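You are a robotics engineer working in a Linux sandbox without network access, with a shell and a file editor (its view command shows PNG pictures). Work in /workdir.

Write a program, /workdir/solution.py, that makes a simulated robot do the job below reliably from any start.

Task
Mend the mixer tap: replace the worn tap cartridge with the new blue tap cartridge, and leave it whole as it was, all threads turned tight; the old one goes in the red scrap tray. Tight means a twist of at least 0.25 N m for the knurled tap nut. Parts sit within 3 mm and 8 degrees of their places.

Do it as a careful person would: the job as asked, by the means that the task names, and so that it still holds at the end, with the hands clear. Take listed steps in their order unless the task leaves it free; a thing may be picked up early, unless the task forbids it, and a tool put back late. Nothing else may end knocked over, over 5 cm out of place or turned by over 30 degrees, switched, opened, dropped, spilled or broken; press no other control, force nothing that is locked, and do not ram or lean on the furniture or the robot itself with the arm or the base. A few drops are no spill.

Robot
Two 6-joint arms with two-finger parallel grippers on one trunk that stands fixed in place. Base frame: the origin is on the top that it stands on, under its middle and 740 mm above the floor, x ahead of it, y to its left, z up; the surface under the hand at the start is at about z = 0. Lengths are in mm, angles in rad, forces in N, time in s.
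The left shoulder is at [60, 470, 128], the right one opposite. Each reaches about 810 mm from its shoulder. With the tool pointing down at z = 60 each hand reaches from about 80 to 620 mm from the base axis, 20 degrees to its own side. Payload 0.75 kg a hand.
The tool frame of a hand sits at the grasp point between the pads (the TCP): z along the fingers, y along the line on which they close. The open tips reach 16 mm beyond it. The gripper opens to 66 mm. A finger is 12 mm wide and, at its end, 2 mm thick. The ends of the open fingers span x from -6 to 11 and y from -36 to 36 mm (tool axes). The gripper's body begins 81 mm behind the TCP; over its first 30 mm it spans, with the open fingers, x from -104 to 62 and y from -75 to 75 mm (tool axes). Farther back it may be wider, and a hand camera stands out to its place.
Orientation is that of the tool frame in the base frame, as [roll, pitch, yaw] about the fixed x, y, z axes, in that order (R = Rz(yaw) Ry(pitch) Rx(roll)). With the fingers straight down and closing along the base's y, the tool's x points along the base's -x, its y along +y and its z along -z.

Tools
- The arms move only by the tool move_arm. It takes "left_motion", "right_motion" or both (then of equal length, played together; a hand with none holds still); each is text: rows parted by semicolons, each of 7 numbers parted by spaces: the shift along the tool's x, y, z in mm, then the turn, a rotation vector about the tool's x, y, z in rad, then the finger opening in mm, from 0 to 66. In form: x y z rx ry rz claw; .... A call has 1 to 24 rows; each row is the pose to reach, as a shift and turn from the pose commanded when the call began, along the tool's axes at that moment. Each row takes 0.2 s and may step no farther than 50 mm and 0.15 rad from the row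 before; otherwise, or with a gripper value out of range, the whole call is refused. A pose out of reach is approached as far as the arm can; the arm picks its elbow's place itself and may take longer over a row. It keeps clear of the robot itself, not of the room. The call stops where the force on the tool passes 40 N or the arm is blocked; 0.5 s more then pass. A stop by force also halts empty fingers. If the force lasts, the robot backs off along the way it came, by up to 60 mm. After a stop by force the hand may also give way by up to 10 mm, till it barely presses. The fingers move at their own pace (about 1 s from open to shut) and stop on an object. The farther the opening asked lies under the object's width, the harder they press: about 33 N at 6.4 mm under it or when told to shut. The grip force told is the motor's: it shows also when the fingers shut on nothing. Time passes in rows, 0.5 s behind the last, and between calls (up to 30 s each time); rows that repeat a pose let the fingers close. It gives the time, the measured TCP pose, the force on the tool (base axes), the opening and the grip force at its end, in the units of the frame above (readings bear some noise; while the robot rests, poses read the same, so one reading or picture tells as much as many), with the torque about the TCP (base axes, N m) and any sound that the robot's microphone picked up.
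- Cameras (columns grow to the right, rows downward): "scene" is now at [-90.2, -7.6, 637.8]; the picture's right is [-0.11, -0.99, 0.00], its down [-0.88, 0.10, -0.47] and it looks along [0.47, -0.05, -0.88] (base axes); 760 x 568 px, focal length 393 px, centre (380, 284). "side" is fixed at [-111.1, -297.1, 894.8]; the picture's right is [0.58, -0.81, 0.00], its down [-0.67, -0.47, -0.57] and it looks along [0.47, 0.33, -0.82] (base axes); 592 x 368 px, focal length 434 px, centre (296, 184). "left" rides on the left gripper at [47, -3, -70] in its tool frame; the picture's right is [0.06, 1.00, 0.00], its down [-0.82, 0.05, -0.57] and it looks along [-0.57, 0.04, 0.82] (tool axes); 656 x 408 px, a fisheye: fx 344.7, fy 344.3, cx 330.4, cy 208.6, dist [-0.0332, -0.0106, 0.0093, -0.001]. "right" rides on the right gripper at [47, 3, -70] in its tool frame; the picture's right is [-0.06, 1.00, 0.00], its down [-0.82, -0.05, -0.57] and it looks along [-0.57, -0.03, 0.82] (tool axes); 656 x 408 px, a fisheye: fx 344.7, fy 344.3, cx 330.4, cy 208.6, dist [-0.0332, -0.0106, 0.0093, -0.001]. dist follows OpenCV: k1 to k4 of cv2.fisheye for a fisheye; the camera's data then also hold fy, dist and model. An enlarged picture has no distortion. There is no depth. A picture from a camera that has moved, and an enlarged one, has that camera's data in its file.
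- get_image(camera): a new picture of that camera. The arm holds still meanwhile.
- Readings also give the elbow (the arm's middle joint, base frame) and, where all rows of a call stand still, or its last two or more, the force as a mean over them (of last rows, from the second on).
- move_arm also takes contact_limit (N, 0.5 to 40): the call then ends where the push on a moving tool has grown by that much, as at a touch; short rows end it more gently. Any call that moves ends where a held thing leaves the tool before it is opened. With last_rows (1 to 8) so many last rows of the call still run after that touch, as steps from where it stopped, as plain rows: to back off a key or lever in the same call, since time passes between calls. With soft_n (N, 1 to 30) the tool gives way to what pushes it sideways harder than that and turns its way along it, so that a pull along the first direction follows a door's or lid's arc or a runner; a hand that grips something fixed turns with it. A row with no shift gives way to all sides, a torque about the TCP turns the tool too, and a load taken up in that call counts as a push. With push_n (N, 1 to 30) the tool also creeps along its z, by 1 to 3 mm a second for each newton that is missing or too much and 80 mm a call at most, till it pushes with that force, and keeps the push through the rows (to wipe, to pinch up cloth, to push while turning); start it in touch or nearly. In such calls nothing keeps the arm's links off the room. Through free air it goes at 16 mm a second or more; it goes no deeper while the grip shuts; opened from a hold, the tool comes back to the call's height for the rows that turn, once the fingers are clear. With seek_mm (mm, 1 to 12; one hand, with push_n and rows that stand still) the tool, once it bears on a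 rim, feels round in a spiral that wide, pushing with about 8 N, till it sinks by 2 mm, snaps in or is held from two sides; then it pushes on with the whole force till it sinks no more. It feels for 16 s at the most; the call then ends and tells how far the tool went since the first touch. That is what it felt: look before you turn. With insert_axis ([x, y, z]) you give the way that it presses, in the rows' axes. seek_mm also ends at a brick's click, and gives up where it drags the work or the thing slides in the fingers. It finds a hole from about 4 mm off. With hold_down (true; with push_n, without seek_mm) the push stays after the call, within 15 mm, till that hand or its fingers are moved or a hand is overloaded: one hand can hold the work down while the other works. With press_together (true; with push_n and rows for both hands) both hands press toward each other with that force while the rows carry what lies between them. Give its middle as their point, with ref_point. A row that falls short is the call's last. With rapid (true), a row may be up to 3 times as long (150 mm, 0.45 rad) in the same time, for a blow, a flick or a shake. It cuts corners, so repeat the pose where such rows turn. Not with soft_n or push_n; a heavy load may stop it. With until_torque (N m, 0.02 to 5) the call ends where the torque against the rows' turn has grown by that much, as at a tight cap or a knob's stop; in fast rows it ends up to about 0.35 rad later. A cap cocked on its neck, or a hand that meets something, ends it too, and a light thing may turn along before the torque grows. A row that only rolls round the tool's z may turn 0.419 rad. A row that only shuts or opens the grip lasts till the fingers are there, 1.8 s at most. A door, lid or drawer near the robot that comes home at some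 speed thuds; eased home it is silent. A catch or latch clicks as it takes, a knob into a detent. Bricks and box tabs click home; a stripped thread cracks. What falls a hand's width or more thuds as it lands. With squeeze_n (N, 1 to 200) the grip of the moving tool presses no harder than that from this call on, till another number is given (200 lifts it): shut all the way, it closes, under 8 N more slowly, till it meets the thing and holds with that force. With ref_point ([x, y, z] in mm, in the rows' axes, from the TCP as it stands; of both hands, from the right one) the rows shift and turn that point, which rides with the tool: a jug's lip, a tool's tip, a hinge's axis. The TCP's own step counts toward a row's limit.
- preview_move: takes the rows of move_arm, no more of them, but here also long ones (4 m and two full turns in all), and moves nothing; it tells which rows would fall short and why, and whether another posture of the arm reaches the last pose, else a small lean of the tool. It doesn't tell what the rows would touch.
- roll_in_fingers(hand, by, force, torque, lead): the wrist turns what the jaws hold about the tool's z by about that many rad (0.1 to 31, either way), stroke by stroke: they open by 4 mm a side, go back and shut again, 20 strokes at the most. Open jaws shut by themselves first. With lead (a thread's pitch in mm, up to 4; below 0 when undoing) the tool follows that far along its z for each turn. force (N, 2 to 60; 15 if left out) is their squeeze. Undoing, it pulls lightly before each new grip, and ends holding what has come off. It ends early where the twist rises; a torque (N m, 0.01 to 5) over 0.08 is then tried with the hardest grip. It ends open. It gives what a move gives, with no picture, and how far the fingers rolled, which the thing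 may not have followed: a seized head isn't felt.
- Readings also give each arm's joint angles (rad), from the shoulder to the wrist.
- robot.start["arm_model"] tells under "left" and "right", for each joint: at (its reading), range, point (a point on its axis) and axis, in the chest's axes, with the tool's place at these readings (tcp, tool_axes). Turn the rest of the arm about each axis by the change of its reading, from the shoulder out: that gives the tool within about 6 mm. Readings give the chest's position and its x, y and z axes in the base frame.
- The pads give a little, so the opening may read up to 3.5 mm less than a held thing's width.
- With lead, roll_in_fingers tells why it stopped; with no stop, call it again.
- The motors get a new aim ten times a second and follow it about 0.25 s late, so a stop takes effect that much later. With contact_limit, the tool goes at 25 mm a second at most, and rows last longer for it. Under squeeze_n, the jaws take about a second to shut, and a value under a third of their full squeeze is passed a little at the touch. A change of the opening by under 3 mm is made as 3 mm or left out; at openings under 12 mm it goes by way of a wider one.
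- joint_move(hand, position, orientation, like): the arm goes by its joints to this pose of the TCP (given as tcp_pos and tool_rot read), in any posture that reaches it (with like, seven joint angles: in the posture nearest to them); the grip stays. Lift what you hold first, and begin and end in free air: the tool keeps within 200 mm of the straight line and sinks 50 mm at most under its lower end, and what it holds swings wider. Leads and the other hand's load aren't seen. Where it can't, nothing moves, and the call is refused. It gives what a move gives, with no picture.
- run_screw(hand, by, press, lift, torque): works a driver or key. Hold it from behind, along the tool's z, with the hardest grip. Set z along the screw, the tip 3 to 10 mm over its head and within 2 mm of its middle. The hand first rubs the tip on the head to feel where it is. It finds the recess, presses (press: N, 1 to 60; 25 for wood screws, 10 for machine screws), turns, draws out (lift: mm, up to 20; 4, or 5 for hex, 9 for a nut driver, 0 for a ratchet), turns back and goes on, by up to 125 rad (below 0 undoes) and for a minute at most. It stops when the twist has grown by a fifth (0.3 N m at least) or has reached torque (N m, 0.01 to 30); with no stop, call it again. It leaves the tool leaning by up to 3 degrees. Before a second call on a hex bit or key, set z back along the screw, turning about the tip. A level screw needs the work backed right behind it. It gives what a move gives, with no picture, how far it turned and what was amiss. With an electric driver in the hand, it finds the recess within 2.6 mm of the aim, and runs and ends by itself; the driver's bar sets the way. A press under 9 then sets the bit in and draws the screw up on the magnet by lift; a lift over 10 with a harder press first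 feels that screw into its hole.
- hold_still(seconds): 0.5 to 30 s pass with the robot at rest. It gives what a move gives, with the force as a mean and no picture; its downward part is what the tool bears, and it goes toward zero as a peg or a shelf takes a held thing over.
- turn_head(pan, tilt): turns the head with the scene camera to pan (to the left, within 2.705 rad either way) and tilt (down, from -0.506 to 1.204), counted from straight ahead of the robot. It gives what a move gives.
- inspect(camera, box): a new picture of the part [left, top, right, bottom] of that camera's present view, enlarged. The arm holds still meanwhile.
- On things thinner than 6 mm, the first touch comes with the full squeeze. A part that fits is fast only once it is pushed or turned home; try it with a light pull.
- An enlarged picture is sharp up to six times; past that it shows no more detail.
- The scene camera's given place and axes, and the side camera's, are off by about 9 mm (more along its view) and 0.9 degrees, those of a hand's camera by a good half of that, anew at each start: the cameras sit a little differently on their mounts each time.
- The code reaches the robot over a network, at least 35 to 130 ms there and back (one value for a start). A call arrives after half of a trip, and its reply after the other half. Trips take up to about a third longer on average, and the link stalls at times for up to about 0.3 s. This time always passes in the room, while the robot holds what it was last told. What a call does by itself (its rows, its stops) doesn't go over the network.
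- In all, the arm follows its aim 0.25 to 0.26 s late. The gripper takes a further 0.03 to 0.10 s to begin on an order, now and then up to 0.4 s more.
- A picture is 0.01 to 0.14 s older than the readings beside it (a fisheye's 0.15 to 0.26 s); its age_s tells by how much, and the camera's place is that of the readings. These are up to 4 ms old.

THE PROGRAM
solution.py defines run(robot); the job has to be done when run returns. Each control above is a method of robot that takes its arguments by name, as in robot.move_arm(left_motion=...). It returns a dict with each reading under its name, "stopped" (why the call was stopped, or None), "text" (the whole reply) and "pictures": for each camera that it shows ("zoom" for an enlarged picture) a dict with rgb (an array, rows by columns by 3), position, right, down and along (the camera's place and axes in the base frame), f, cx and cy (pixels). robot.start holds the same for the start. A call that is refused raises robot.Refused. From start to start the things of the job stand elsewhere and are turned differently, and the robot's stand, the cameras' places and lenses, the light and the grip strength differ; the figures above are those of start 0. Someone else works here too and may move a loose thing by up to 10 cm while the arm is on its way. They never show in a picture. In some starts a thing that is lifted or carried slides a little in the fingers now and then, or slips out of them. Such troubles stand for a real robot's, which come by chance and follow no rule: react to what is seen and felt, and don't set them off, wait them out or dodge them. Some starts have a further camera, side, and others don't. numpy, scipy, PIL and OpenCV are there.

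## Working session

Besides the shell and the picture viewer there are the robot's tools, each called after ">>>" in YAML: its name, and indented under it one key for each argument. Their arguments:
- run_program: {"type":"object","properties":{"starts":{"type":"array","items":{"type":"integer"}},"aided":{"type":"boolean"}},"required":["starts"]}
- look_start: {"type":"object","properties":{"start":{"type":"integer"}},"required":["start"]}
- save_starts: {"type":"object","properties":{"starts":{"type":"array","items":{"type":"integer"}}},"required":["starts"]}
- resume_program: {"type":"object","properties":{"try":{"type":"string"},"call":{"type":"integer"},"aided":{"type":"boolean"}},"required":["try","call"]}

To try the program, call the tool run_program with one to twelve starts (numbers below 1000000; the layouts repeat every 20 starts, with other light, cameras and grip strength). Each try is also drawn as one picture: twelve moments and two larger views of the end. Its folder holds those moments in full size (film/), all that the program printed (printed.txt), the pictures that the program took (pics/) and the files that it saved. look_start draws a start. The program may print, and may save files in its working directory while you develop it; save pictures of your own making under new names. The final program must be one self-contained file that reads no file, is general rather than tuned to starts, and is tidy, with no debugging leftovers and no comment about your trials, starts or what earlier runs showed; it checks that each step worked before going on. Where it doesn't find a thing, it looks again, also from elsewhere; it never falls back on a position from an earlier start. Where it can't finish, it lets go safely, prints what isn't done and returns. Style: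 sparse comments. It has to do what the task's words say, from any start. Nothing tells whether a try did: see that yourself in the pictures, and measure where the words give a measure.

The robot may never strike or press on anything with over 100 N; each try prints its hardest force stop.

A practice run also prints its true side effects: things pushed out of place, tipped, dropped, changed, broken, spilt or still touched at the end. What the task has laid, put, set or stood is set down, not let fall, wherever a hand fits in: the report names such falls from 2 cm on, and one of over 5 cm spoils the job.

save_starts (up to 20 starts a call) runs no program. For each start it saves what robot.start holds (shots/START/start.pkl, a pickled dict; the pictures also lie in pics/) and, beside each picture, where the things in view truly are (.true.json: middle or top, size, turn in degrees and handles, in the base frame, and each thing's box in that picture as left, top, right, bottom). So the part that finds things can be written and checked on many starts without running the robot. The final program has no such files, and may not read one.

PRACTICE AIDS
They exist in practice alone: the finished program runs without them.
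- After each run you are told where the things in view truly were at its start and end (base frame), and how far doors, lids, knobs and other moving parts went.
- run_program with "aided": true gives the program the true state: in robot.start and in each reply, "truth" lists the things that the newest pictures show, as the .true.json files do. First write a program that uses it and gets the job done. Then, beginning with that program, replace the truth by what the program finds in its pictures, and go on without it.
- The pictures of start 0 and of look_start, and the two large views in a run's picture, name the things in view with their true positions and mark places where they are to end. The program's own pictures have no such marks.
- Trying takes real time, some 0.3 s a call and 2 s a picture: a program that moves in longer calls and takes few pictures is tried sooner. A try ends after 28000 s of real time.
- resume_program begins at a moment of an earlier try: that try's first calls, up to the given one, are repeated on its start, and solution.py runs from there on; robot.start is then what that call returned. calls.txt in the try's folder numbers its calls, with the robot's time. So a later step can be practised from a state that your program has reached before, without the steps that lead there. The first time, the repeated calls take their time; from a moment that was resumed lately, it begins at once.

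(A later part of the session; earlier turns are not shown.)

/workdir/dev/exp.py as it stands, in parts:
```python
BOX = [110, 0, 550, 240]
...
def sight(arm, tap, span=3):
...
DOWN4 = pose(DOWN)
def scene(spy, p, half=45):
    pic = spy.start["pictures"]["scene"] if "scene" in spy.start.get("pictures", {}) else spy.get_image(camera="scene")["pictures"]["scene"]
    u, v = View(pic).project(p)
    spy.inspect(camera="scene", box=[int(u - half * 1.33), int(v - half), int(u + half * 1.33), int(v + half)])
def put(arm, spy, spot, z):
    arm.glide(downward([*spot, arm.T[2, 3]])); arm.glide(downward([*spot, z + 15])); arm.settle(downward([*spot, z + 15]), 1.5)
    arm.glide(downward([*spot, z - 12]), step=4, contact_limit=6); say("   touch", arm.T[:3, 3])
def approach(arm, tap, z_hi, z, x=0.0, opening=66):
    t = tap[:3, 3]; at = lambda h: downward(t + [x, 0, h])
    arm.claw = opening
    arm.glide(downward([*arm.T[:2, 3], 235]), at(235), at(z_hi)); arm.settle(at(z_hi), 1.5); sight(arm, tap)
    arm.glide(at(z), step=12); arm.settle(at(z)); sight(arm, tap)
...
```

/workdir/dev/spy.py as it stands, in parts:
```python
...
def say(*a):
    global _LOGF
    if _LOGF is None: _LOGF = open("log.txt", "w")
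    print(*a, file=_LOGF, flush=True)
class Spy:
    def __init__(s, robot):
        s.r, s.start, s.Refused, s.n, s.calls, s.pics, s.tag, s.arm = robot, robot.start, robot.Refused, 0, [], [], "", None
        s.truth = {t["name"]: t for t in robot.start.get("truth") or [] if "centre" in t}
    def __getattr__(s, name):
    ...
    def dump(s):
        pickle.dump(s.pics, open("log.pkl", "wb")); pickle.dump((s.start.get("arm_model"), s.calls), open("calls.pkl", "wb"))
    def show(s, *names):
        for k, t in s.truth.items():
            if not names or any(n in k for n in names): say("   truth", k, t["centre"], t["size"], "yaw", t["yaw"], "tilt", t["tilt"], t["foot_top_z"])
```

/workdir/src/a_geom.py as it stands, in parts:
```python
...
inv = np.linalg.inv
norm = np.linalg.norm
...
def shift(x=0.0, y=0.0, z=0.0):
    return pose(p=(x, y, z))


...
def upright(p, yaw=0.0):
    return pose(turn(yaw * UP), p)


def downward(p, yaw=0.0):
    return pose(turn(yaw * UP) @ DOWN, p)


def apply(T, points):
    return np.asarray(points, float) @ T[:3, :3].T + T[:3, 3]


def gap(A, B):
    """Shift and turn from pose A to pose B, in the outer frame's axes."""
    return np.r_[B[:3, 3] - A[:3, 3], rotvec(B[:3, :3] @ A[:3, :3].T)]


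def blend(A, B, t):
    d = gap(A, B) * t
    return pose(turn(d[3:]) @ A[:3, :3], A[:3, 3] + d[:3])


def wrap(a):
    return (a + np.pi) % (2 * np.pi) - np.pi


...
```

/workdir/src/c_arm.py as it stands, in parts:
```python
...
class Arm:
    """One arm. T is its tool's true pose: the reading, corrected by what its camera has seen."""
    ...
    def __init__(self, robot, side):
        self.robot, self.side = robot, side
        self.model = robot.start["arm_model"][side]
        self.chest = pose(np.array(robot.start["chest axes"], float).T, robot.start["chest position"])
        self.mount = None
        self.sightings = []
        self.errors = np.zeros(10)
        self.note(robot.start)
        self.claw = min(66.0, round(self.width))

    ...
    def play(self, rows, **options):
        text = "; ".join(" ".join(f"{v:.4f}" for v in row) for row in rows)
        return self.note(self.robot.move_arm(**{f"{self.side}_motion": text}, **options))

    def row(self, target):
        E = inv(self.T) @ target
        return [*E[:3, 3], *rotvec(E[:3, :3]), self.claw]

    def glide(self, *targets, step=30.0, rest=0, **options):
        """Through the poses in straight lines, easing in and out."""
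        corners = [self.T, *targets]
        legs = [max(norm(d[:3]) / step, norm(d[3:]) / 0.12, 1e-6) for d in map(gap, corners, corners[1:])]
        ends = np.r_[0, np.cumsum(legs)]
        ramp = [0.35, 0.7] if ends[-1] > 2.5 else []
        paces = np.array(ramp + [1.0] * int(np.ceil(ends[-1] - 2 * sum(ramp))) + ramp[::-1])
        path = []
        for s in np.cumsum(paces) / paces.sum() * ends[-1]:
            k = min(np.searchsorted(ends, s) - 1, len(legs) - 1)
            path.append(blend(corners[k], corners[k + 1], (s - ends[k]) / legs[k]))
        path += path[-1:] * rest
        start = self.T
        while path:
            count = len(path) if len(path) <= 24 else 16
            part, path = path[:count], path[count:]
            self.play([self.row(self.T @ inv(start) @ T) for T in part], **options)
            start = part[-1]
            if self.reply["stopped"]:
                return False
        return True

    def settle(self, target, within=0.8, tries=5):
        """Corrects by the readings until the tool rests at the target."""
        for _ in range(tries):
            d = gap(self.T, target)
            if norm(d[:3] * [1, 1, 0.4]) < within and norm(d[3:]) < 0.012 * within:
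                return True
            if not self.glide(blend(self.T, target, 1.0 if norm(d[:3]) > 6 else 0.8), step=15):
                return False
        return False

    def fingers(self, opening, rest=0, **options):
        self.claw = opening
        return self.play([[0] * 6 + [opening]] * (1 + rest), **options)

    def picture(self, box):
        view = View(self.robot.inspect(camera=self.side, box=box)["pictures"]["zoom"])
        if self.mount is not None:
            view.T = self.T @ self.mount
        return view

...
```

```bash
cd /workdir; sed -n '/^RING/,$p' runs/006_start0/log.txt | grep -v "move_a [12] .*\]  p=.*T=[^a-z]*$" | grep -v "^right\|^chest\|^head\|^left" | cut -c1-420; python3 - <<'EOF'
import pickle
print([e['tag']+e['cam'][0] for e in pickle.load(open('/workdir/runs/006_start0/log.pkl','rb'))])
EOF
```

```text
RING
  #46 t=58.5 move_a 14 [  8.47 172.95 -96.35  -0.02  -0.03  -0.01  44.  ]  p=[362.0, -153.3, 212.8] w=44.1 g=0.1 F=[0.9, 1.5, 3.0] T=[-0.08, 0.12, 0.02] 
   sight: jump [ 0.48 -0.05  0.26] [-0.11  0.03 -0.14] tool in tap [  3.21   1.07 194.28] [-0.18 -0.11  0.05]
  #50 t=62.0 move_a 5 [ 0.77 -0.97 32.28 -0.    0.    0.   44.  ]  p=[347.8, -146.4, 162.2] w=44.1 g=0.2 F=[1.2, 1.7, 3.0] T=[-0.17, 0.1, 0.0] 
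   sight: jump [-0.85  0.   -0.25] [ 0.1  -0.04  0.16] tool in tap [  0.9    0.74 161.38] [ 0.12 -0.03  0.25]
   sight: jump [0.26 0.25 0.31] [ 0.05  0.02 -0.06] tool in tap [  1.66  -0.45 161.36] [0.17 0.12 0.02]
   z [ 351.66 -150.45  161.46]
   z [ 351.21 -150.83  164.11]
   z [ 351.14 -150.88  167.42]
  #62 t=71.8 move_a 7 [ -0.93   0.69 -47.59  -0.    -0.01  -0.     0.  ]  p=[349.9, -150.5, 208.9] w=28.1 g=32.7 F=[-1.1, -0.9, -3.6] T=[0.16, -0.06, 0.0] 
   sight: jump [ 0.09  0.04 -1.61] [-0.14 -0.01  0.  ] tool in tap [  3.12  -2.29 208.54] [-0.9   0.75 -0.22]
   truth hot limit ring [352.0, -152.0, 197.0] [29.0, 29.0, 9.0] yaw -90.0 tilt 1 [192.0, 202.0]
  #66 t=74.5 move_a 9 [  72.39 -177.96    3.75   -0.02   -0.01   -0.      0.  ]  p=[269.0, -322.4, 207.3] w=28.1 g=32.9 F=[3.5, 2.5, 2.3] T=[-0.07, 0.03, 0.01] 
  #67 t=76.7 move_a 8 [ -4.46  -4.22 173.65   0.01   0.     0.     0.  ]  p=[273.8, -318.0, 37.4] w=28.1 g=33.0 F=[1.3, -0.1, 3.1] T=[-0.12, 0.15, 0.06] 
  #70 t=80.4 move_a 9 [-1.05 -0.32 26.03 -0.   -0.    0.    0.  ] {'contact_limit': 6} p=[277.0, -326.2, 16.2] w=28.1 g=33.3 F=[-1.1, -1.7, 4.2] T=[0.14, -0.08, 0.07] stopped in row 8 (right hand): the force on the tool changed by as much as was asked; the commanded pose now lies on the row's line, as far along as the tool got
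   touch [ 280.6  -328.97   16.19]
   truth hot limit ring [278.0, -327.0, 5.0] [29.0, 29.0, 9.0] yaw -89.0 tilt 0 [0.0, 9.0]
NUT
  #74 t=86.1 move_a 16 [ -71.56  181.97 -132.33   -0.01   -0.01   -0.     62.  ]  p=[364.8, -158.7, 207.3] w=61.9 g=0.1 F=[1.3, 1.0, 3.4] T=[-0.06, 0.16, -0.01] 
   sight: jump [ 2.66 -0.95  3.75] [ 0.04 -0.23 -0.24] tool in tap [  2.76  -0.23 195.39] [-0.25 -0.56 -0.05]
  #77 t=89.2 move_a 7 [ 2.82  0.48 57.37 -0.    0.01 -0.   62.  ]  p=[344.4, -143.9, 134.9] w=61.9 g=0.0 F=[-0.1, 0.5, 2.5] T=[-0.16, 0.09, 0.03] 
   sight: jump [-2.9   0.86 -2.58] [0.08 0.32 0.25] tool in tap [ -2.61  -0.5  132.41] [-0.49  0.57  0.07]
   sight: jump [-0.08  0.02 -0.01] [ 0.04 -0.03  0.08] tool in tap [ -2.67  -0.6  132.5 ] [-0.45  0.53  0.14]
  #86 t=159.1 roll_i   {'hand': 'right', 'by': -12, 'force': 30, 'torque': 1.0, 'lead': -2.0} p=[344.9, -147.2, 128.3] w=66.1 g=0.2 F=[-1.0, -1.0, 0.4] T=[-0.01, -0.1, -0.03] fingers rolled: -12.008 | strokes: 5
_pos: [344.9, -147.2, 128.3]
fingers rolled: -12.008
strokes: 5
   z [ 347.71 -148.89  129.12]
   sight: jump [-0.28  0.38 -0.03] [-0.22 -0.99  0.02] tool in tap [ -2.57   1.5  129.08] [ -1.1    0.41 144.13]
   truth knurled tap nut [350.0, -150.0, 133.0] [48.0, 48.0, 27.0] yaw -126.0 tilt 0 [120.0, 147.0]
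  #89 t=234.3 roll_i   {'hand': 'right', 'by': -12, 'force': 30, 'torque': 1.0, 'lead': -2.0} p=[345.1, -150.1, 130.7] w=65.7 g=0.1 F=[2.1, 1.0, 1.2] T=[-0.09, 0.13, -0.02] fingers rolled: -9.791 | strokes: 4
ght_tcp_pos: [345.1, -150.1, 130.7]
fingers rolled: -9.791
strokes: 4
   z [ 347.72 -151.41  131.55]
   sight: jump [-0.19  0.25  0.44] [0.33 0.09 0.  ] tool in tap [ -2.46  -1.16 131.99] [   0.88   -1.03 -150.9 ]
   truth knurled tap nut [350.0, -150.0, 135.0] [48.0, 48.0, 27.0] yaw 72.0 tilt 0 [121.0, 148.0]
  #92 t=302.9 roll_i   {'hand': 'right', 'by': -12, 'force': 30, 'torque': 1.0, 'lead': -2.0} p=[342.4, -150.5, 130.6] w=65.7 g=0.1 F=[-0.1, 0.1, -0.1] T=[-0.1, 0.02, -0.01] fingers rolled: -8.063 | strokes: 4
_tcp_pos: [342.4, -150.5, 130.6]
fingers rolled: -8.063
strokes: 4
   z [ 344.98 -151.53  132.07]
   sight: jump [-0.04 -0.17 -0.13] [-0.   -0.1   0.01] tool in tap [ -5.06  -1.7  131.94] [   0.66   -2.75 -162.02]
   truth knurled tap nut [350.0, -150.0, 135.0] [48.0, 48.0, 27.0] yaw 171.0 tilt 0 [121.0, 148.0]
  #95 t=371.3 roll_i   {'hand': 'right', 'by': -12, 'force': 30, 'torque': 1.0, 'lead': -2.0} p=[342.2, -149.7, 133.1] w=65.7 g=0.0 F=[0.3, -0.1, 0.1] T=[-0.08, 0.0, 0.0] fingers rolled: -9.425 | strokes: 4
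ight_tcp_pos: [342.2, -149.7, 133.1]
fingers rolled: -9.425
strokes: 4
   z [ 344.85 -150.9   134.59]
   sight: jump [ 0.17 -0.18 -0.04] [-0.1   0.05 -0.02] tool in tap [ -4.98  -1.08 134.55] [   1.23   -4.35 -165.02]
   truth knurled tap nut [350.0, -150.0, 135.0] [48.0, 48.0, 27.0] yaw -8.0 tilt 0 [121.0, 148.0]
  #98 t=374.4 move_a 11 [ -0.    0.  -70.   -0.   -0.   -0.   65.7]  p=[342.9, -148.8, 192.8] w=65.7 g=0.0 F=[0.3, 1.3, -3.5] T=[0.13, -0.14, 0.0] 
   sight: jump [-0.29  0.35 -0.61] [-0.04 -0.11 -0.08] tool in tap [ -4.41   0.08 193.67] [   0.08   -5.84 -165.58]
   truth knurled tap nut [350.0, -150.0, 135.0] [48.0, 48.0, 27.0] yaw -8.0 tilt 0 [121.0, 148.0]
  #101 t=376.6 move_a 16 [-109.83   87.77    6.96    0.      0.06   -1.8    65.7 ]  p=[312.8, -181.2, 198.9] w=65.7 g=0.1 F=[4.8, 4.8, 1.8] T=[-0.12, 0.15, -0.08] right hand out of reach, approached as far as the arm can: row 7 (row 7: joint 6 at its end (1 is at the shoulder); short by 11.0 mm and 0.14 rad)
  #102 t=377.3 move_a 10 [-36.06 -76.58  -0.36   0.     0.04  -1.09  65.7 ]  p=[310.6, -180.2, 198.4] w=65.7 g=0.1 F=[4.9, 5.7, 2.3] T=[-0.13, 0.11, -0.05] right hand out of reach, approached as far as the arm can: row 1 (row 1: joint 6 at its end (1 is at the shoulder); short by 7.0 mm and 0.105 rad)
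  #103 t=378.1 move_a 22 [-177.62   10.16  165.65    0.02    0.08   -2.3    65.7 ]  p=[309.7, -179.5, 197.9] w=65.7 g=0.1 F=[2.5, 3.4, -0.5] T=[0.17, -0.04, 0.0] right hand out of reach, approached as far as the arm can: row 1 (row 1: joint 6 at its end (1 is at the shoulder); short by 3.0 mm and 0.035 rad)
  #104 t=378.9 move_a 22 [-178.19    9.88  164.69    0.02    0.08   -2.3    65.7 ]  p=[308.5, -180.2, 196.8] w=65.7 g=0.0 F=[4.7, 5.1, 1.6] T=[-0.05, 0.11, -0.01] right hand out of reach, approached as far as the arm can: row 1 (row 1: joint 6 at its end (1 is at the shoulder); short by 3.0 mm and 0.035 rad)
  #105 t=379.6 move_a 22 [-176.3     8.93  164.35    0.02    0.09   -2.29   65.7 ]  p=[306.4, -179.8, 196.3] w=65.7 g=0.0 F=[4.4, 4.9, 2.3] T=[-0.07, 0.12, 0.01] right hand out of reach, approached as far as the arm can: row 1 (row 1: joint 6 at its end (1 is at the shoulder); short by 3.0 mm and 0.035 rad)
  #106 t=380.4 move_a 21 [-176.73    8.85  162.57    0.03    0.09   -2.28   65.7 ]  p=[305.5, -179.1, 196.4] w=65.7 g=0.1 F=[3.6, 4.5, 1.4] T=[0.0, 0.07, -0.03] right hand out of reach, approached as far as the arm can: row 1 (row 1: joint 6 at its end (1 is at the shoulder); short by 4.0 mm and 0.035 rad)
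  #107 t=381.2 move_a 21 [-176.71    9.28  162.73    0.03    0.09   -2.28   65.7 ]  p=[303.6, -179.4, 194.9] w=65.7 g=0.1 F=[5.2, 5.7, 2.4] T=[-0.11, 0.16, 0.0] right hand out of reach, approached as far as the arm can: row 1 (row 1: joint 6 at its end (1 is at the shoulder); short by 4.0 mm and 0.035 rad)
  #108 t=381.9 move_a 21 [-174.88    8.86  161.84    0.03    0.1    -2.27   65.7 ]  p=[302.0, -178.9, 194.4] w=65.7 g=0.0 F=[4.9, 6.1, 1.5] T=[-0.11, 0.16, 0.02] right hand out of reach, approached as far as the arm can: row 1 (row 1: joint 6 at its end (1 is at the shoulder); short by 3.0 mm and 0.035 rad)
  #109 t=383.1 move_a 16 [-40.32   1.22  43.52   0.01   0.02  -0.52  65.7 ] {'contact_limit': 6} p=[299.5, -178.8, 192.6] w=65.7 g=0.0 F=[4.9, 4.6, 0.5] T=[0.04, 0.05, -0.01] right hand out of reach, approached as far as the arm can: row 3 (row 3: joint 6 at its end (1 is at the shoulder); short by 6.0 mm and 0.07 rad)
  #110 t=384.1 move_a 16 [-38.93 -20.23  45.34   0.01   0.03  -0.56  65.7 ] {'contact_limit': 6} p=[296.6, -178.8, 191.3] w=65.7 g=0.0 F=[4.5, 5.1, 1.5] T=[-0.08, 0.12, -0.04] right hand out of reach, approached as far as the arm can: row 2 (row 2: joint 6 at its end (1 is at the shoulder); short by 5.0 mm and 0.052 rad)
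  #111 t=385.2 move_a 16 [-23.56 -37.67  44.79   0.01   0.03  -0.56  65.7 ] {'contact_limit': 6} p=[293.2, -177.1, 189.2] w=65.7 g=0.0 F=[4.0, 4.7, 2.6] T=[-0.1, 0.15, 0.02] right hand out of reach, approached as far as the arm can: row 2 (row 2: joint 6 at its end (1 is at the shoulder); short by 5.0 mm and 0.052 rad)
  #112 t=386.1 move_a 19 [ -1.46 -50.04  50.59   0.01   0.03  -0.63  65.7 ] {'contact_limit': 6} p=[289.5, -175.1, 187.9] w=65.7 g=0.0 F=[3.8, 4.3, 2.1] T=[0.01, 0.1, -0.01] right hand out of reach, approached as far as the arm can: row 2 (row 2: joint 6 at its end (1 is at the shoulder); short by 4.0 mm and 0.052 rad)
   touch [ 293.93 -177.35  189.35]
   truth knurled tap nut [350.0, -150.0, 135.0] [48.0, 48.0, 27.0] yaw -8.0 tilt 0 [121.0, 148.0]
CART
  #116 t=388.9 move_a 24 [59.88 28.95 20.24  0.05  0.13 -2.23 30.  ]  p=[285.7, -174.7, 233.3] w=29.6 g=0.0 F=[-0.3, -0.5, -3.0] T=[0.17, -0.08, 0.0] right hand out of reach, approached as far as the arm can: row 2 (row 2: joint 6 at its end (1 is at the shoulder); short by 2.0 mm and 0.122 rad)
  #117 t=389.9 move_a 21 [59.79 30.46 22.66  0.05  0.13 -2.22 30.  ]  p=[283.3, -173.2, 233.9] w=29.6 g=0.1 F=[0.5, 0.7, -2.3] T=[-0.04, 0.1, 0.02] right hand out of reach, approached as far as the arm can: row 2 (row 2: joint 6 at its end (1 is at the shoulder); short by 5.0 mm and 0.122 rad)
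  #118 t=390.9 move_a 21 [59.71 33.53 24.03  0.06  0.14 -2.21 30.  ]  p=[282.4, -171.4, 233.9] w=29.6 g=0.1 F=[1.4, 0.6, -1.5] T=[-0.04, -0.05, -0.03] right hand out of reach, approached as far as the arm can: row 2 (row 2: joint 6 at its end (1 is at the shoulder); short by 5.0 mm and 0.122 rad)
  #119 t=391.8 move_a 21 [58.26 35.8  24.92  0.06  0.14 -2.2  30.  ]  p=[280.7, -170.0, 234.2] w=29.6 g=0.1 F=[0.4, 0.9, -1.9] T=[0.05, 0.02, -0.01] right hand out of reach, approached as far as the arm can: row 2 (row 2: joint 6 at its end (1 is at the shoulder); short by 5.0 mm and 0.122 rad)
  #120 t=392.8 move_a 21 [58.01 38.22 25.47  0.06  0.14 -2.2  30.  ]  p=[280.0, -168.6, 234.5] w=29.6 g=0.1 F=[3.2, 3.1, 1.0] T=[-0.09, 0.12, -0.03] right hand out of reach, approached as far as the arm can: row 2 (row 2: joint 6 at its end (1 is at the shoulder); short by 5.0 mm and 0.122 rad)
  #121 t=393.7 move_a 21 [56.75 39.84 26.67  0.07  0.14 -2.19 30.  ]  p=[278.9, -166.8, 234.6] w=29.6 g=0.1 F=[2.6, 3.9, 1.2] T=[-0.1, 0.16, 0.0] right hand out of reach, approached as far as the arm can: row 2 (row 2: joint 6 at its end (1 is at the shoulder); short by 5.0 mm and 0.105 rad)
   sight: jump [0.02 0.51 0.55] [0.16 0.33 0.03] tool in tap [-66.65 -18.71 236.83] [   4.33   -7.84 -125.12]
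  #123 t=394.9 move_a 21 [55.02 37.28 68.28  0.08  0.14 -2.18 30.  ]  p=[277.3, -165.1, 234.7] w=29.6 g=0.2 F=[2.4, 3.2, 3.0] T=[-0.09, 0.09, -0.04] right hand out of reach, approached as far as the arm can: row 2 (row 2: joint 6 at its end (1 is at the shoulder); short by 6.0 mm and 0.105 rad)
  #124 t=395.9 move_a 21 [54.08 39.75 68.95  0.08  0.14 -2.18 30.  ]  p=[275.6, -164.1, 234.8] w=29.6 g=0.0 F=[1.4, 0.6, -0.4] T=[0.02, 0.07, -0.01] right hand out of reach, approached as far as the arm can: row 2 (row 2: joint 6 at its end (1 is at the shoulder); short by 6.0 mm and 0.105 rad)
  #125 t=396.9 move_a 21 [53.65 41.58 69.87  0.09  0.15 -2.17 30.  ]  p=[274.2, -163.0, 234.6] w=29.6 g=0.0 F=[2.2, 2.9, 2.1] T=[-0.11, 0.11, -0.03] right hand out of reach, approached as far as the arm can: row 2 (row 2: joint 6 at its end (1 is at the shoulder); short by 6.0 mm and 0.105 rad)
  #126 t=397.8 move_a 20 [53.14 43.35 70.24  0.09  0.15 -2.16 30.  ]  p=[272.9, -161.3, 234.8] w=29.6 g=0.0 F=[2.3, 3.9, 3.4] T=[-0.14, 0.13, -0.02] right hand out of reach, approached as far as the arm can: row 2 (row 2: joint 6 at its end (1 is at the shoulder); short by 7.0 mm and 0.122 rad)
  #127 t=398.8 move_a 20 [51.64 45.45 71.29  0.1   0.15 -2.15 30.  ]  p=[271.7, -159.9, 232.9] w=29.6 g=0.1 F=[2.0, 4.2, 2.8] T=[-0.14, 0.1, 0.0] right hand out of reach, approached as far as the arm can: row 2 (row 2: joint 6 at its end (1 is at the shoulder); short by 7.0 mm and 0.122 rad)
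  #128 t=399.8 move_a 20 [50.4  47.65 70.15  0.1   0.16 -2.14 30.  ]  p=[270.2, -158.2, 232.7] w=29.6 g=0.0 F=[2.7, 4.0, 2.0] T=[-0.17, 0.14, -0.02] right hand out of reach, approached as far as the arm can: row 2 (row 2: joint 6 at its end (1 is at the shoulder); short by 6.0 mm and 0.122 rad)
   sight: jump [ 0.34  0.23 -0.01] [ 0.04 -0.06 -0.02] tool in tap [-75.    -9.77 235.22] [   6.37   -9.14 -122.07]
   sight: jump [-0.07 -0.08 -0.03] [-0.01 -0.05  0.05] tool in tap [-75.15  -9.98 234.99] [   6.42   -9.18 -122.02]
   z [ 274.08 -161.2   235.19]
   z [ 273.8  -161.87  239.14]
   z [ 273.6  -161.99  241.73]
   z [ 273.07 -161.32  247.31]
   z [ 272.74 -161.53  251.1 ]
   z [ 272.06 -161.22  255.83]
   z [ 271.62 -161.23  259.71]
   z [ 271.01 -161.18  263.58]
  #142 t=408.7 move_a 20 [53.2  57.   38.78  0.11  0.16 -2.14  0.  ]  p=[264.8, -158.8, 261.5] w=0.0 g=25.4 F=[-1.4, -2.6, -3.4] T=[0.17, -0.06, 0.03] right hand out of reach, approached as far as the arm can: row 2 (row 2: joint 6 at its end (1 is at the shoulder); short by 6.0 mm and 0.122 rad)
   sight: jump [-0.1   0.28 -0.09] [-0.    0.12  0.03] tool in tap [-80.55 -10.31 263.91] [   6.16   -9.25 -122.38]
   truth worn tap cartridge [348.0, -150.0, 140.0] [31.0, 35.0, 80.0] yaw -89.0 tilt 0 [100.0, 180.0]
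  #146 t=410.1 move_a 20 [-22.74 106.98  46.06   0.11   0.16  -2.14   0.  ]  p=[263.0, -157.2, 261.8] w=0.0 g=25.7 F=[0.7, -1.0, -2.1] T=[0.04, 0.04, 0.01] right hand out of reach, approached as far as the arm can: row 2 (row 2: joint 6 at its end (1 is at the shoulder); short by 8.0 mm and 0.122 rad)
['2r', '4r', '8r', '15r', '29r', '36r', '49r', '56r', '58r', '63r', '64r', '65s', '73r', '76r', '83r', '85r', '87r', '88s', '90r', '91s', '93r', '94s', '96r', '97s', '99r', '100s', '115r', '122r', '129r', '130r', '131s', '133r', '143r', '144r', '145s', '147s', '148r']
```

```bash
cd /workdir; python3 - <<'EOF'
import re
s=open('src/c_arm.py').read()
old=s[s.index("    def glide("):s.index("    def settle(")]
new='''    def wrist(self, T):
        """Roughly the last joint's angle with the tool at T."""
        x, y = T[:2, 3] - self.shoulder[:2]
        return wrap(np.arctan2(y, x) - np.arctan2(-T[0, 1], T[1, 1]))

    def glide(self, *targets, step=30.0, rest=0, **options):
        """Through the poses in straight lines, easing in and out. False if stopped on the way."""
        corners = [self.T]
        for T in targets:
            before = corners[-1]
            angle = self.q[6] if len(corners) == 1 else self.wrist(before)
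            if abs(self.wrist(T) - angle) > 2.0:
                middle = (before[:3, 3] + T[:3, 3]) / 2
                corners.append(downward(middle, self.wrist(downward(middle)) - (self.wrist(T) + angle) / 2))
            corners.append(T)
        legs = [max(norm(d[:3]) / step, norm(d[3:]) / 0.13, 1e-6) for d in map(gap, corners, corners[1:])]
        ends = np.r_[0, np.cumsum(legs)]
        ramp = [0.35, 0.7] if ends[-1] > 2.5 else []
        paces = np.array(ramp + [1.0] * int(np.ceil(ends[-1] - 2 * sum(ramp))) + ramp[::-1])
        path = []
        for s in np.cumsum(paces) / paces.sum() * ends[-1]:
            k = min(np.searchsorted(ends, s) - 1, len(legs) - 1)
            path.append(blend(corners[k], corners[k + 1], (s - ends[k]) / legs[k]))
        path += path[-1:] * rest
        start = self.T
        while path:
            count = len(path) if len(path) <= 23 else 18
            part, path = path[:count], path[count:]
            reply = self.play([self.row(inv(start) @ T) for T in part], **options)
            start = part[-1]
            if reply["stopped"] or "out of reach" in reply["text"]:
                return False
        return True

    def roll(self, angle, pace=0.4, **options):
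        """Turns the wrist alone; positive is clockwise as seen from above."""
        count = int(np.ceil(abs(angle) / pace))
        return self.play([[0, 0, 0, 0, 0, angle * (i + 1) / count, self.claw] for i in range(count)], **options)

'''
s=s.replace(old,new)
s=s.replace('''    def row(self, target):
        E = inv(self.T) @ target
''','''    def row(self, E):
''')
s=s.replace('''        self.mount = None
''','''        self.shoulder = apply(self.chest, self.model["point"][1])
        self.mount = None
''')
open('src/c_arm.py','w').write(s)
s=open('dev/spy.py').read()
s=s.replace('''        s.truth = {''','''        if "arm_model" not in s.start: s.start = dict(s.start, arm_model=pickle.load(open("/workdir/shots/0/start.pkl", "rb"))["arm_model"])
        s.truth = {''')
open('dev/spy.py','w').write(s)
EOF
cat > dev/lg.sh <<'EOF'
#!/bin/bash
# compact view of a log: dev/lg.sh RUN [from-pattern]
f=$(ls -d /workdir/runs/$1* | head -1)/log.txt
sed -n "/${2:-.}/,\$p" $f | grep -v "move_a [12] \[.*\]  p=.*T=[^a-z]*$" | sed 's/stopped in row \([0-9]*\) (right hand): the force on the tool changed by as much as was asked.*/TOUCH row \1/; s/  */ /g' | cut -c1-${3:-330}
EOF
chmod +x dev/lg.sh
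cat > dev/e5.py <<'EOF'
def run(robot):
    say(list(robot.start.keys()))
    spy = Spy(robot); arm = Arm(spy, "right"); spy.arm = arm; tap = upright([350, -150, 0])
    arm.mount = pickle.load(open("/workdir/runs/006_start0/log.pkl", "rb"))[5]["mount"]
    try:
        t = tap[:3, 3]
        at = lambda z, x=0, y=0, yaw=0: downward(t + [x, y, z], yaw)
        sight(arm, tap, 8); arm.settle(at(190)); sight(arm, tap); arm.claw = 64
        arm.glide(at(139), step=10); arm.settle(at(139)); sight(arm, tap); arm.settle(at(139))
        for i in range(5):
            arm.roll(2.7 - arm.q[6]); arm.fingers(0); say("   grip", gap(at(0), arm.T)[:3], arm.q[6])
            z0 = arm.T[2, 3]
            arm.play([[0, 0, -4, 0, 0, 0, 0]])
            arm.roll(-2.7 - arm.q[6]); say("   rolled", gap(at(0), arm.T)[:3], arm.q[6]); spy.show("nut")
            if i >= 3:
                arm.glide(arm.T @ shift(z=-8), step=3); say("   pulled", gap(at(0), arm.T)[:3])
                if arm.T[2, 3] > z0 + 7: break
            arm.play([[0, 0, 2.7, 0, 0, 0, 0]]); arm.fingers(64)
        arm.glide(arm.T @ shift(z=-70), step=8); arm.glide(at(215)); sight(arm, tap); scene(spy, t + [0, 0, 150]); spy.show("nut")
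        put(arm, spy, [210, -330], 22); arm.fingers(64); arm.glide(arm.T @ shift(z=-50)); arm.picture(BOX); spy.show("nut")
        say("CART")
        approach(arm, tap, 215, 174, 2.5, 30); arm.picture([230, 0, 430, 200]); scene(spy, t + [0, 0, 140], 30); arm.fingers(0, 1); sight(arm, tap)
        for i in range(8):
            arm.glide(arm.T @ shift(z=-4)); say("   z", arm.T[:3, 3], arm.force)
        arm.glide(at(225, 2.5), step=10); sight(arm, tap); arm.picture([230, 0, 430, 200]); scene(spy, t + [0, 0, 150], 35); spy.show("worn")
        arm.glide(at(235, 2.5, -70)); scene(spy, t + [0, 0, 120], 20); arm.picture(BOX)
    except Exception:
        print(traceback.format_exc())
    spy.dump()
EOF
cat src/a_geom.py src/b_view.py src/c_arm.py dev/spy.py dev/exp.py dev/e5.py > solution.py
```

```text
(no output)
```

>>> resume_program:
  try: "runs/006_start0"
  call: 75
  aided: true

```text
start 0: the program ran to its end; ended at 196 s after 92 calls; force stops 0; side effects: bt worn is still touched; picture: runs/007_start0/film.png
truly, at the start (base frame, mm): blue tap cartridge middle [213.0, -172.0, 40.0], turned -172.0 degrees; chrome dome middle [350.0, -150.0, 131.0], turned -90.0 degrees; mixer lever middle [315.0, -150.0, 178.0], turned -90.0 degrees; red scrap tray top [320.0, 180.0, 4.0], turned -90.0 degrees; red scrap tray middle [320.0, 180.0, 13.0], turned -90.0 degrees
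truly, at the end (base frame, mm): blue tap cartridge middle [213.0, -172.0, 40.0], turned -172.0 degrees; knurled tap nut middle [347.0, -219.0, 194.0], turned -7.0 degrees; hot limit ring middle [278.0, -327.0, 5.0], turned -89.0 degrees; chrome dome middle [355.0, -321.0, 31.0], turned -90.0 degrees; mixer lever middle [359.0, -403.0, 7.0], turned -89.0 degrees; worn tap cartridge middle [345.0, -220.0, 203.0], turned -90.0 degrees; red scrap tray top [320.0, 180.0, 4.0], turned -90.0 degrees; mixer tap leaflet middle [592.0, -28.0, 133.0], turned -107.0 degrees; red scrap tray middle [320.0, 180.0, 13.0], turned -90.0 degrees
```

```bash
cd /workdir; dev/lg.sh 007
```

```text
['stopped', 'text', 'time', 'left_tcp_pos', 'left_tool_rot', 'left_wrist_force', 'left_wrist_torque', 'left_grip_width', 'left_grip_force', 'left_joint angles', 'left_elbow', 'right_tcp_pos', 'right_tool_rot', 'right_wrist_force', 'right_wrist_torque', 'right_grip_width', 'right_grip_force', 'right_joint angles', 'right_elbow', 
 sight: jump [ 5.02 -2.69 2.58] [-2.47 -1.27 3.23] tool in tap [ 1.92 0.21 194.58] [-0.22 -0.42 0.03]
 sight: jump [-1.72 1.35 -1.72] [-0.03 0.08 0.17] tool in tap [ -2.38 0.92 186.34] [-0.45 0.48 0.24]
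 #8 t=93.4 move_a 7 [-2.77 -0.55 47.32 -0.01 -0.01 0. 64. ] p=[346.2, -146.8, 147.6] w=61.9 g=0.1 F=[0.7, 0.6, 2.6] T=[-0.06, 0.15, 0.0] 
 sight: jump [-0.1 0.31 0.09] [ 0.33 -0.02 0.1 ] tool in tap [ -0.41 -2.83 137.2 ] [-0.37 0.39 -0.19]
 #16 t=99.7 move_a 5 [ 0. 0. 0. 0. 0. 1.81 64. ] p=[347.2, -148.3, 138.5] w=61.9 g=0.0 F=[0.9, 0.5, 0.4] T=[-0.03, 0.1, 0.02] 
 grip [ 0.64 0.59 139.39] 2.698
 #19 t=105.3 move_a 14 [ 0. 0. 0. 0. 0. -5.4 0. ] p=[347.9, -148.6, 140.3] w=49.0 g=32.3 F=[-1.2, -1.9, -4.6] T=[0.54, -0.07, 0.0] 
 rolled [ 0.87 0.48 141.23] -2.686
 truth knurled tap nut [350.0, -150.0, 132.0] [48.0, 48.0, 27.0] yaw -141.0 tilt 0 [118.0, 145.0]
 #22 t=110.3 move_a 14 [ 0. 0. 0. 0. 0. 5.4 64. ] p=[347.3, -147.4, 139.9] w=64.2 g=0.0 F=[1.2, 2.1, 1.7] T=[-0.06, -0.02, -0.05] 
 grip [ 0.82 1.02 140.59] 2.7
 #25 t=116.3 move_a 14 [ 0. 0. 0. 0. 0. -5.4 0. ] p=[348.6, -148.2, 141.0] w=48.3 g=31.7 F=[1.9, 2.7, -1.7] T=[0.31, 0.15, -0.04] 
 rolled [ 1.6 0.91 141.97] -2.686
 truth knurled tap nut [350.0, -150.0, 133.0] [48.0, 48.0, 27.0] yaw 168.0 tilt 0 [120.0, 147.0]
 #28 t=121.4 move_a 14 [ 0. 0. 0. 0. 0. 5.4 64. ] p=[346.5, -147.2, 140.7] w=64.2 g=0.0 F=[0.2, 1.4, 0.6] T=[0.02, 0.06, -0.01] 
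 grip [ 0.34 0.69 141.78] 2.702
 #31 t=127.0 move_a 14 [ 0. 0. 0. 0. 0. -5.4 0. ] p=[348.0, -148.5, 142.3] w=47.5 g=32.8 F=[-0.8, 0.2, -2.6] T=[0.47, 0.02, -0.05] 
 rolled [ 1.04 0.57 143.27] -2.686
 truth knurled tap nut [350.0, -150.0, 134.0] [48.0, 48.0, 27.0] yaw 115.0 tilt 0 [121.0, 148.0]
 #34 t=132.1 move_a 14 [ 0. 0. 0. 0. 0. 5.4 64. ] p=[347.2, -147.4, 141.4] w=63.5 g=0.1 F=[1.0, 0.7, -0.4] T=[0.05, -0.08, -0.01] 
 grip [ 0.55 0.79 142.39] 2.698
 #37 t=137.9 move_a 14 [ 0. 0. 0. 0. 0. -5.4 0. ] p=[348.1, -148.3, 143.7] w=48.3 g=31.9 F=[1.9, 1.7, -1.6] T=[0.03, 0.04, 0.01] 
 rolled [ 1.17 0.78 144.71] -2.688
 truth knurled tap nut [350.0, -150.0, 137.0] [48.0, 48.0, 27.0] yaw 61.0 tilt 1 [123.0, 151.0]
 #38 t=139.5 move_a 5 [ 0. 0. -8. 0. 0. 0. 0.] p=[346.3, -150.0, 146.2] w=48.3 g=31.8 F=[-0.9, -1.8, -4.3] T=[0.11, -0.07, -0.03] 
 pulled [ -0.56 -0.98 147.24]
 #41 t=144.6 move_a 14 [ 0. 0. 0. 0. 0. 5.39 64. ] p=[346.2, -149.0, 147.6] w=64.2 g=0.0 F=[-2.2, -1.3, -1.5] T=[0.05, -0.11, -0.05] 
 grip [ 0.3 -0.1 148.59] 2.693
 #44 t=150.3 move_a 14 [ 0. 0. 0. 0. 0. -5.39 0. ] p=[347.3, -149.0, 150.6] w=47.9 g=32.7 F=[0.7, -0.2, -0.9] T=[0.07, 0.03, 0.01] 
 rolled [ 0.39 0.03 151.59] -2.69
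 truth knurled tap nut [350.0, -150.0, 138.0] [48.0, 48.0, 27.0] yaw -8.0 tilt 1 [124.0, 152.0]
 #45 t=151.9 move_a 5 [ 0. 0. -8. -0. -0. -0. 0.] p=[346.5, -149.6, 154.2] w=47.9 g=32.9 F=[0.2, -0.4, -4.4] T=[0.11, -0.1, -0.04] 
 pulled [ -0.39 -0.6 155.21]
 #48 t=156.4 move_a 11 [ 0. 0. -70. -0. 0. 0. 64.] p=[347.7, -149.9, 221.1] w=63.8 g=0.0 F=[0.3, -0.5, -3.8] T=[0.11, -0.13, 0.01] 
 #49 t=160.6 move_a 18 [-0.2 -0.75 4.27 0.02 0. 2.17 64. ] p=[349.8, -149.0, 221.6] w=63.8 g=0.1 F=[5.2, 5.4, 3.3] T=[-0.09, 0.12, 0.03] 
 #50 t=163.5 move_a 12 [-0.29 0.41 2.83 0. 0. 1.4 64. ] p=[349.1, -148.7, 218.6] w=63.8 g=0.2 F=[6.1, 5.7, 2.1] T=[-0.12, 0.14, -0.01] 
 sight: jump [ 0.22 -0.9 -0.39] [-0.46 0.02 0.09] tool in tap [ 2.49 -0.57 219.13] [-0.1 -0.2 0.34]
 truth knurled tap nut [350.0, -150.0, 135.0] [48.0, 48.0, 27.0] yaw -7.0 tilt 0 [121.0, 148.0]
 #54 t=166.4 move_a 10 [ 143.55 -178.59 -0.19 -0. 0. 0.01 64. ] p=[195.3, -317.7, 216.9] w=63.8 g=0.1 F=[3.0, 3.5, 2.1] T=[0.09, -0.2, 0.02] 
 #55 t=168.6 move_a 8 [ -3.43 -8.83 179.88 0.02 0.02 -0. 64. ] p=[197.4, -316.9, 39.0] w=63.8 g=0.1 F=[0.5, -0.1, 2.9] T=[-0.14, 0.09, 0.04] 
 #58 t=172.5 move_a 9 [-1.17 0.45 25.9 -0. -0.01 0. 64. ] {'contact_limit': 6} p=[204.7, -324.5, 16.5] w=63.8 g=1.2 F=[1.1, 1.5, 3.6] T=[-0.15, 0.07, -0.07] TOUCH row 9
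 touch [ 210.32 -328.95 16.94]
 truth knurled tap nut [350.0, -150.0, 135.0] [48.0, 48.0, 27.0] yaw -7.0 tilt 0 [121.0, 148.0]
CART
 #62 t=178.4 move_a 17 [-143.21 185.12 -156.12 -0.01 -0.01 -0.01 30. ] p=[365.5, -164.4, 229.4] w=29.6 g=0.0 F=[0.7, 0.7, 3.3] T=[-0.12, 0.16, 0.01] 
 sight: jump [-0.54 0.69 0.43] [-0.01 0.01 -0.16] tool in tap [ 2.09 1.32 213.22] [ 0.03 0.25 -0.25]
 #67 t=183.0 move_a 6 [-0.58 -1.34 39.22 0. -0. -0. 30. ] p=[349.5, -147.4, 176.2] w=29.6 g=0.0 F=[0.6, 1.1, 2.7] T=[-0.09, 0.16, 0.03] 
 sight: jump [-1.04 0.42 0.14] [ 0.4 0.27 -0.11] tool in tap [ 2. 0.36 173.52] [0.25 0.15 0.05]
 sight: jump [ 1.32 -0.94 0.01] [-0.31 -0.28 0.02] tool in tap [ 3.35 -0.9 173.14] [-0.24 -0.24 -0.04]
 z [ 353.07 -150.89 173.27] [-0.2 0.4 -2.8]
 z [ 352.99 -151.37 175.19] [ 0.3 0.1 -5.6]
 z [ 352.89 -151.09 177.58] [ -0.1 0.1 -11. ]
 z [ 352.9 -151.09 181.89] [ 0.4 -0.9 -6.5]
 z [ 352.82 -151.22 185.3 ] [-0.6 0. -5.7]
 z [ 352.92 -151.01 189.9 ] [-1.9 -1.1 -4.9]
 z [ 352.73 -151.12 193.2 ] [ 0. -0.3 -5.4]
 z [ 352.36 -151.73 196.82] [-1. 0. -3.1]
 #84 t=194.1 move_a 5 [ -0. 1.33 -28.2 -0.01 -0. -0. 0. ] p=[350.2, -150.1, 221.0] w=6.8 g=33.1 F=[-1.6, -2.1, -5.6] T=[0.11, -0.1, 0.0] 
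 sight: jump [-0.26 -0.85 -2.31] [-0.07 0.2 -0.01] tool in tap [ 3.05 -2.67 219.81] [-0.48 0.47 -0.31]
 truth worn tap cartridge [348.0, -151.0, 189.0] [31.0, 35.0, 80.0] yaw -90.0 tilt 0 [149.0, 229.0]
 #89 t=195.7 move_a 3 [ 0.31 -67.46 -14.62 -0.01 -0.01 -0.01 0. ] p=[347.3, -217.6, 235.5] w=6.8 g=33.3 F=[4.3, 4.3, 2.0] T=[-0.14, 0.07, 0.01] 
```

```bash
cd /workdir; sed -n '1p;110,116p' runs/007_start0/calls.txt | cut -c1-100
cat >> dev/exp.py <<'EOF'
def resumed(robot, tap=(350, -150, 0), src="006_start0"):
    spy = Spy(robot); arm = Arm(spy, "right"); spy.arm = arm
    arm.mount = pickle.load(open(f"/workdir/runs/{src}/log.pkl", "rb"))[5]["mount"]
    if arm.grip > 5: arm.claw = 0
    return spy, arm, upright(tap)
def rel(arm, tap):
    e = gap(tap @ DOWN4, arm.T); return np.r_[e[:3], np.degrees(e[3:])]
EOF
cat > dev/e6.py <<'EOF'
def run(robot):
    spy, arm, tap = resumed(robot)
    try:
        t = tap[:3, 3]
        at = lambda z, x=0, y=0, yaw=0: downward(t + [x, y, z], yaw)
        arm.glide(arm.T @ shift(z=-70), step=8); arm.roll(0.9 - arm.q[6]); sight(arm, tap, 8); arm.glide(at(215)); sight(arm, tap); scene(spy, t + [0, 0, 150]); spy.show("nut")
        put(arm, spy, [210, -330], 22); arm.fingers(64); arm.glide(arm.T @ shift(z=-50)); arm.picture(BOX); spy.show("nut")
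        say("CART")
        approach(arm, tap, 215, 174, 2.5, 30); arm.picture([230, 0, 430, 200]); scene(spy, t + [0, 0, 140], 30); arm.fingers(0, 1); sight(arm, tap)
        g = rel(arm, tap); say("grasp", g)
        arm.glide(arm.T @ shift(z=-60), step=6); sight(arm, tap); arm.picture([230, 0, 430, 200]); scene(spy, t + [0, 0, 150], 35); spy.show("worn")
        arm.glide(at(240, 2.5, -60)); scene(spy, t + [0, 0, 120], 20); arm.picture(BOX); arm.picture([330, 0, 530, 200])
        arm.glide(at(240, -50, 0)); arm.picture([230, 50, 430, 250])
        for dx, dy, yaw in ((0, 0, 0), (0, 1.5, 0), (2.5, 0, 0), (0, 0, 8), (0, 0, 16), (0, -4, 0)):
            say("TRY", dx, dy, yaw)
            tgt = lambda z: at(z, g[0] + dx, g[1] + dy, np.radians(yaw + g[5]))
            arm.glide(tgt(225)); arm.glide(tgt(g[2] + 40), step=8); arm.settle(tgt(g[2] + 40)); sight(arm, tap); arm.settle(tgt(g[2] + 39), 0.6); say("  at", rel(arm, tap) - g)
            arm.glide(arm.T @ shift(z=48), step=4, contact_limit=5); say("  touch", rel(arm, tap) - g)
            arm.play([[0] * 7] * 6, push_n=15); say("  pushed", rel(arm, tap) - g)
            if rel(arm, tap)[2] - g[2] > 3:
                arm.play([[0] * 7] * 6, push_n=15, seek_mm=5); say("  sought", rel(arm, tap) - g)
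            sight(arm, tap); spy.show("worn")
            arm.glide(arm.T @ shift(z=-55), step=6)
    except Exception:
        print(traceback.format_exc())
    spy.dump()
EOF
cat src/a_geom.py src/b_view.py src/c_arm.py dev/spy.py dev/exp.py dev/e6.py > solution.py
```

```text
1 2.2 s move_arm
110 133.8 s move_arm
111 134.5 s move_arm
112 137.9 s move_arm
113 139.5 s move_arm
114 140.2 s move_arm
115 141.2 s move_arm
116 144.6 s move_arm
```

>>> resume_program:
  try: "runs/007_start0"
  call: 113
  aided: true

```text
start 0: the program ran to its end; ended at 317 s after 123 calls; force stops 0; side effects: bt worn is still touched; picture: runs/008_start0/film.png
truly, at the start (base frame, mm): blue tap cartridge middle [213.0, -172.0, 40.0], turned -172.0 degrees; chrome dome middle [350.0, -150.0, 131.0], turned -90.0 degrees; mixer lever middle [315.0, -150.0, 178.0], turned -90.0 degrees; red scrap tray top [320.0, 180.0, 4.0], turned -90.0 degrees; red scrap tray middle [320.0, 180.0, 13.0], turned -90.0 degrees
truly, at the end (base frame, mm): blue tap cartridge middle [213.0, -172.0, 40.0], turned -172.0 degrees; knurled tap nut middle [210.0, -324.0, 14.0], turned -145.0 degrees; hot limit ring middle [278.0, -327.0, 5.0], turned -89.0 degrees; chrome dome middle [355.0, -321.0, 31.0], turned -90.0 degrees; mixer lever middle [359.0, -403.0, 7.0], turned -89.0 degrees; worn tap cartridge middle [339.0, -147.0, 180.0], turned -90.0 degrees; red scrap tray top [320.0, 180.0, 4.0], turned -90.0 degrees; mixer tap leaflet middle [592.0, -28.0, 133.0], turned -107.0 degrees; red scrap tray middle [320.0, 180.0, 13.0], turned -90.0 degrees
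```

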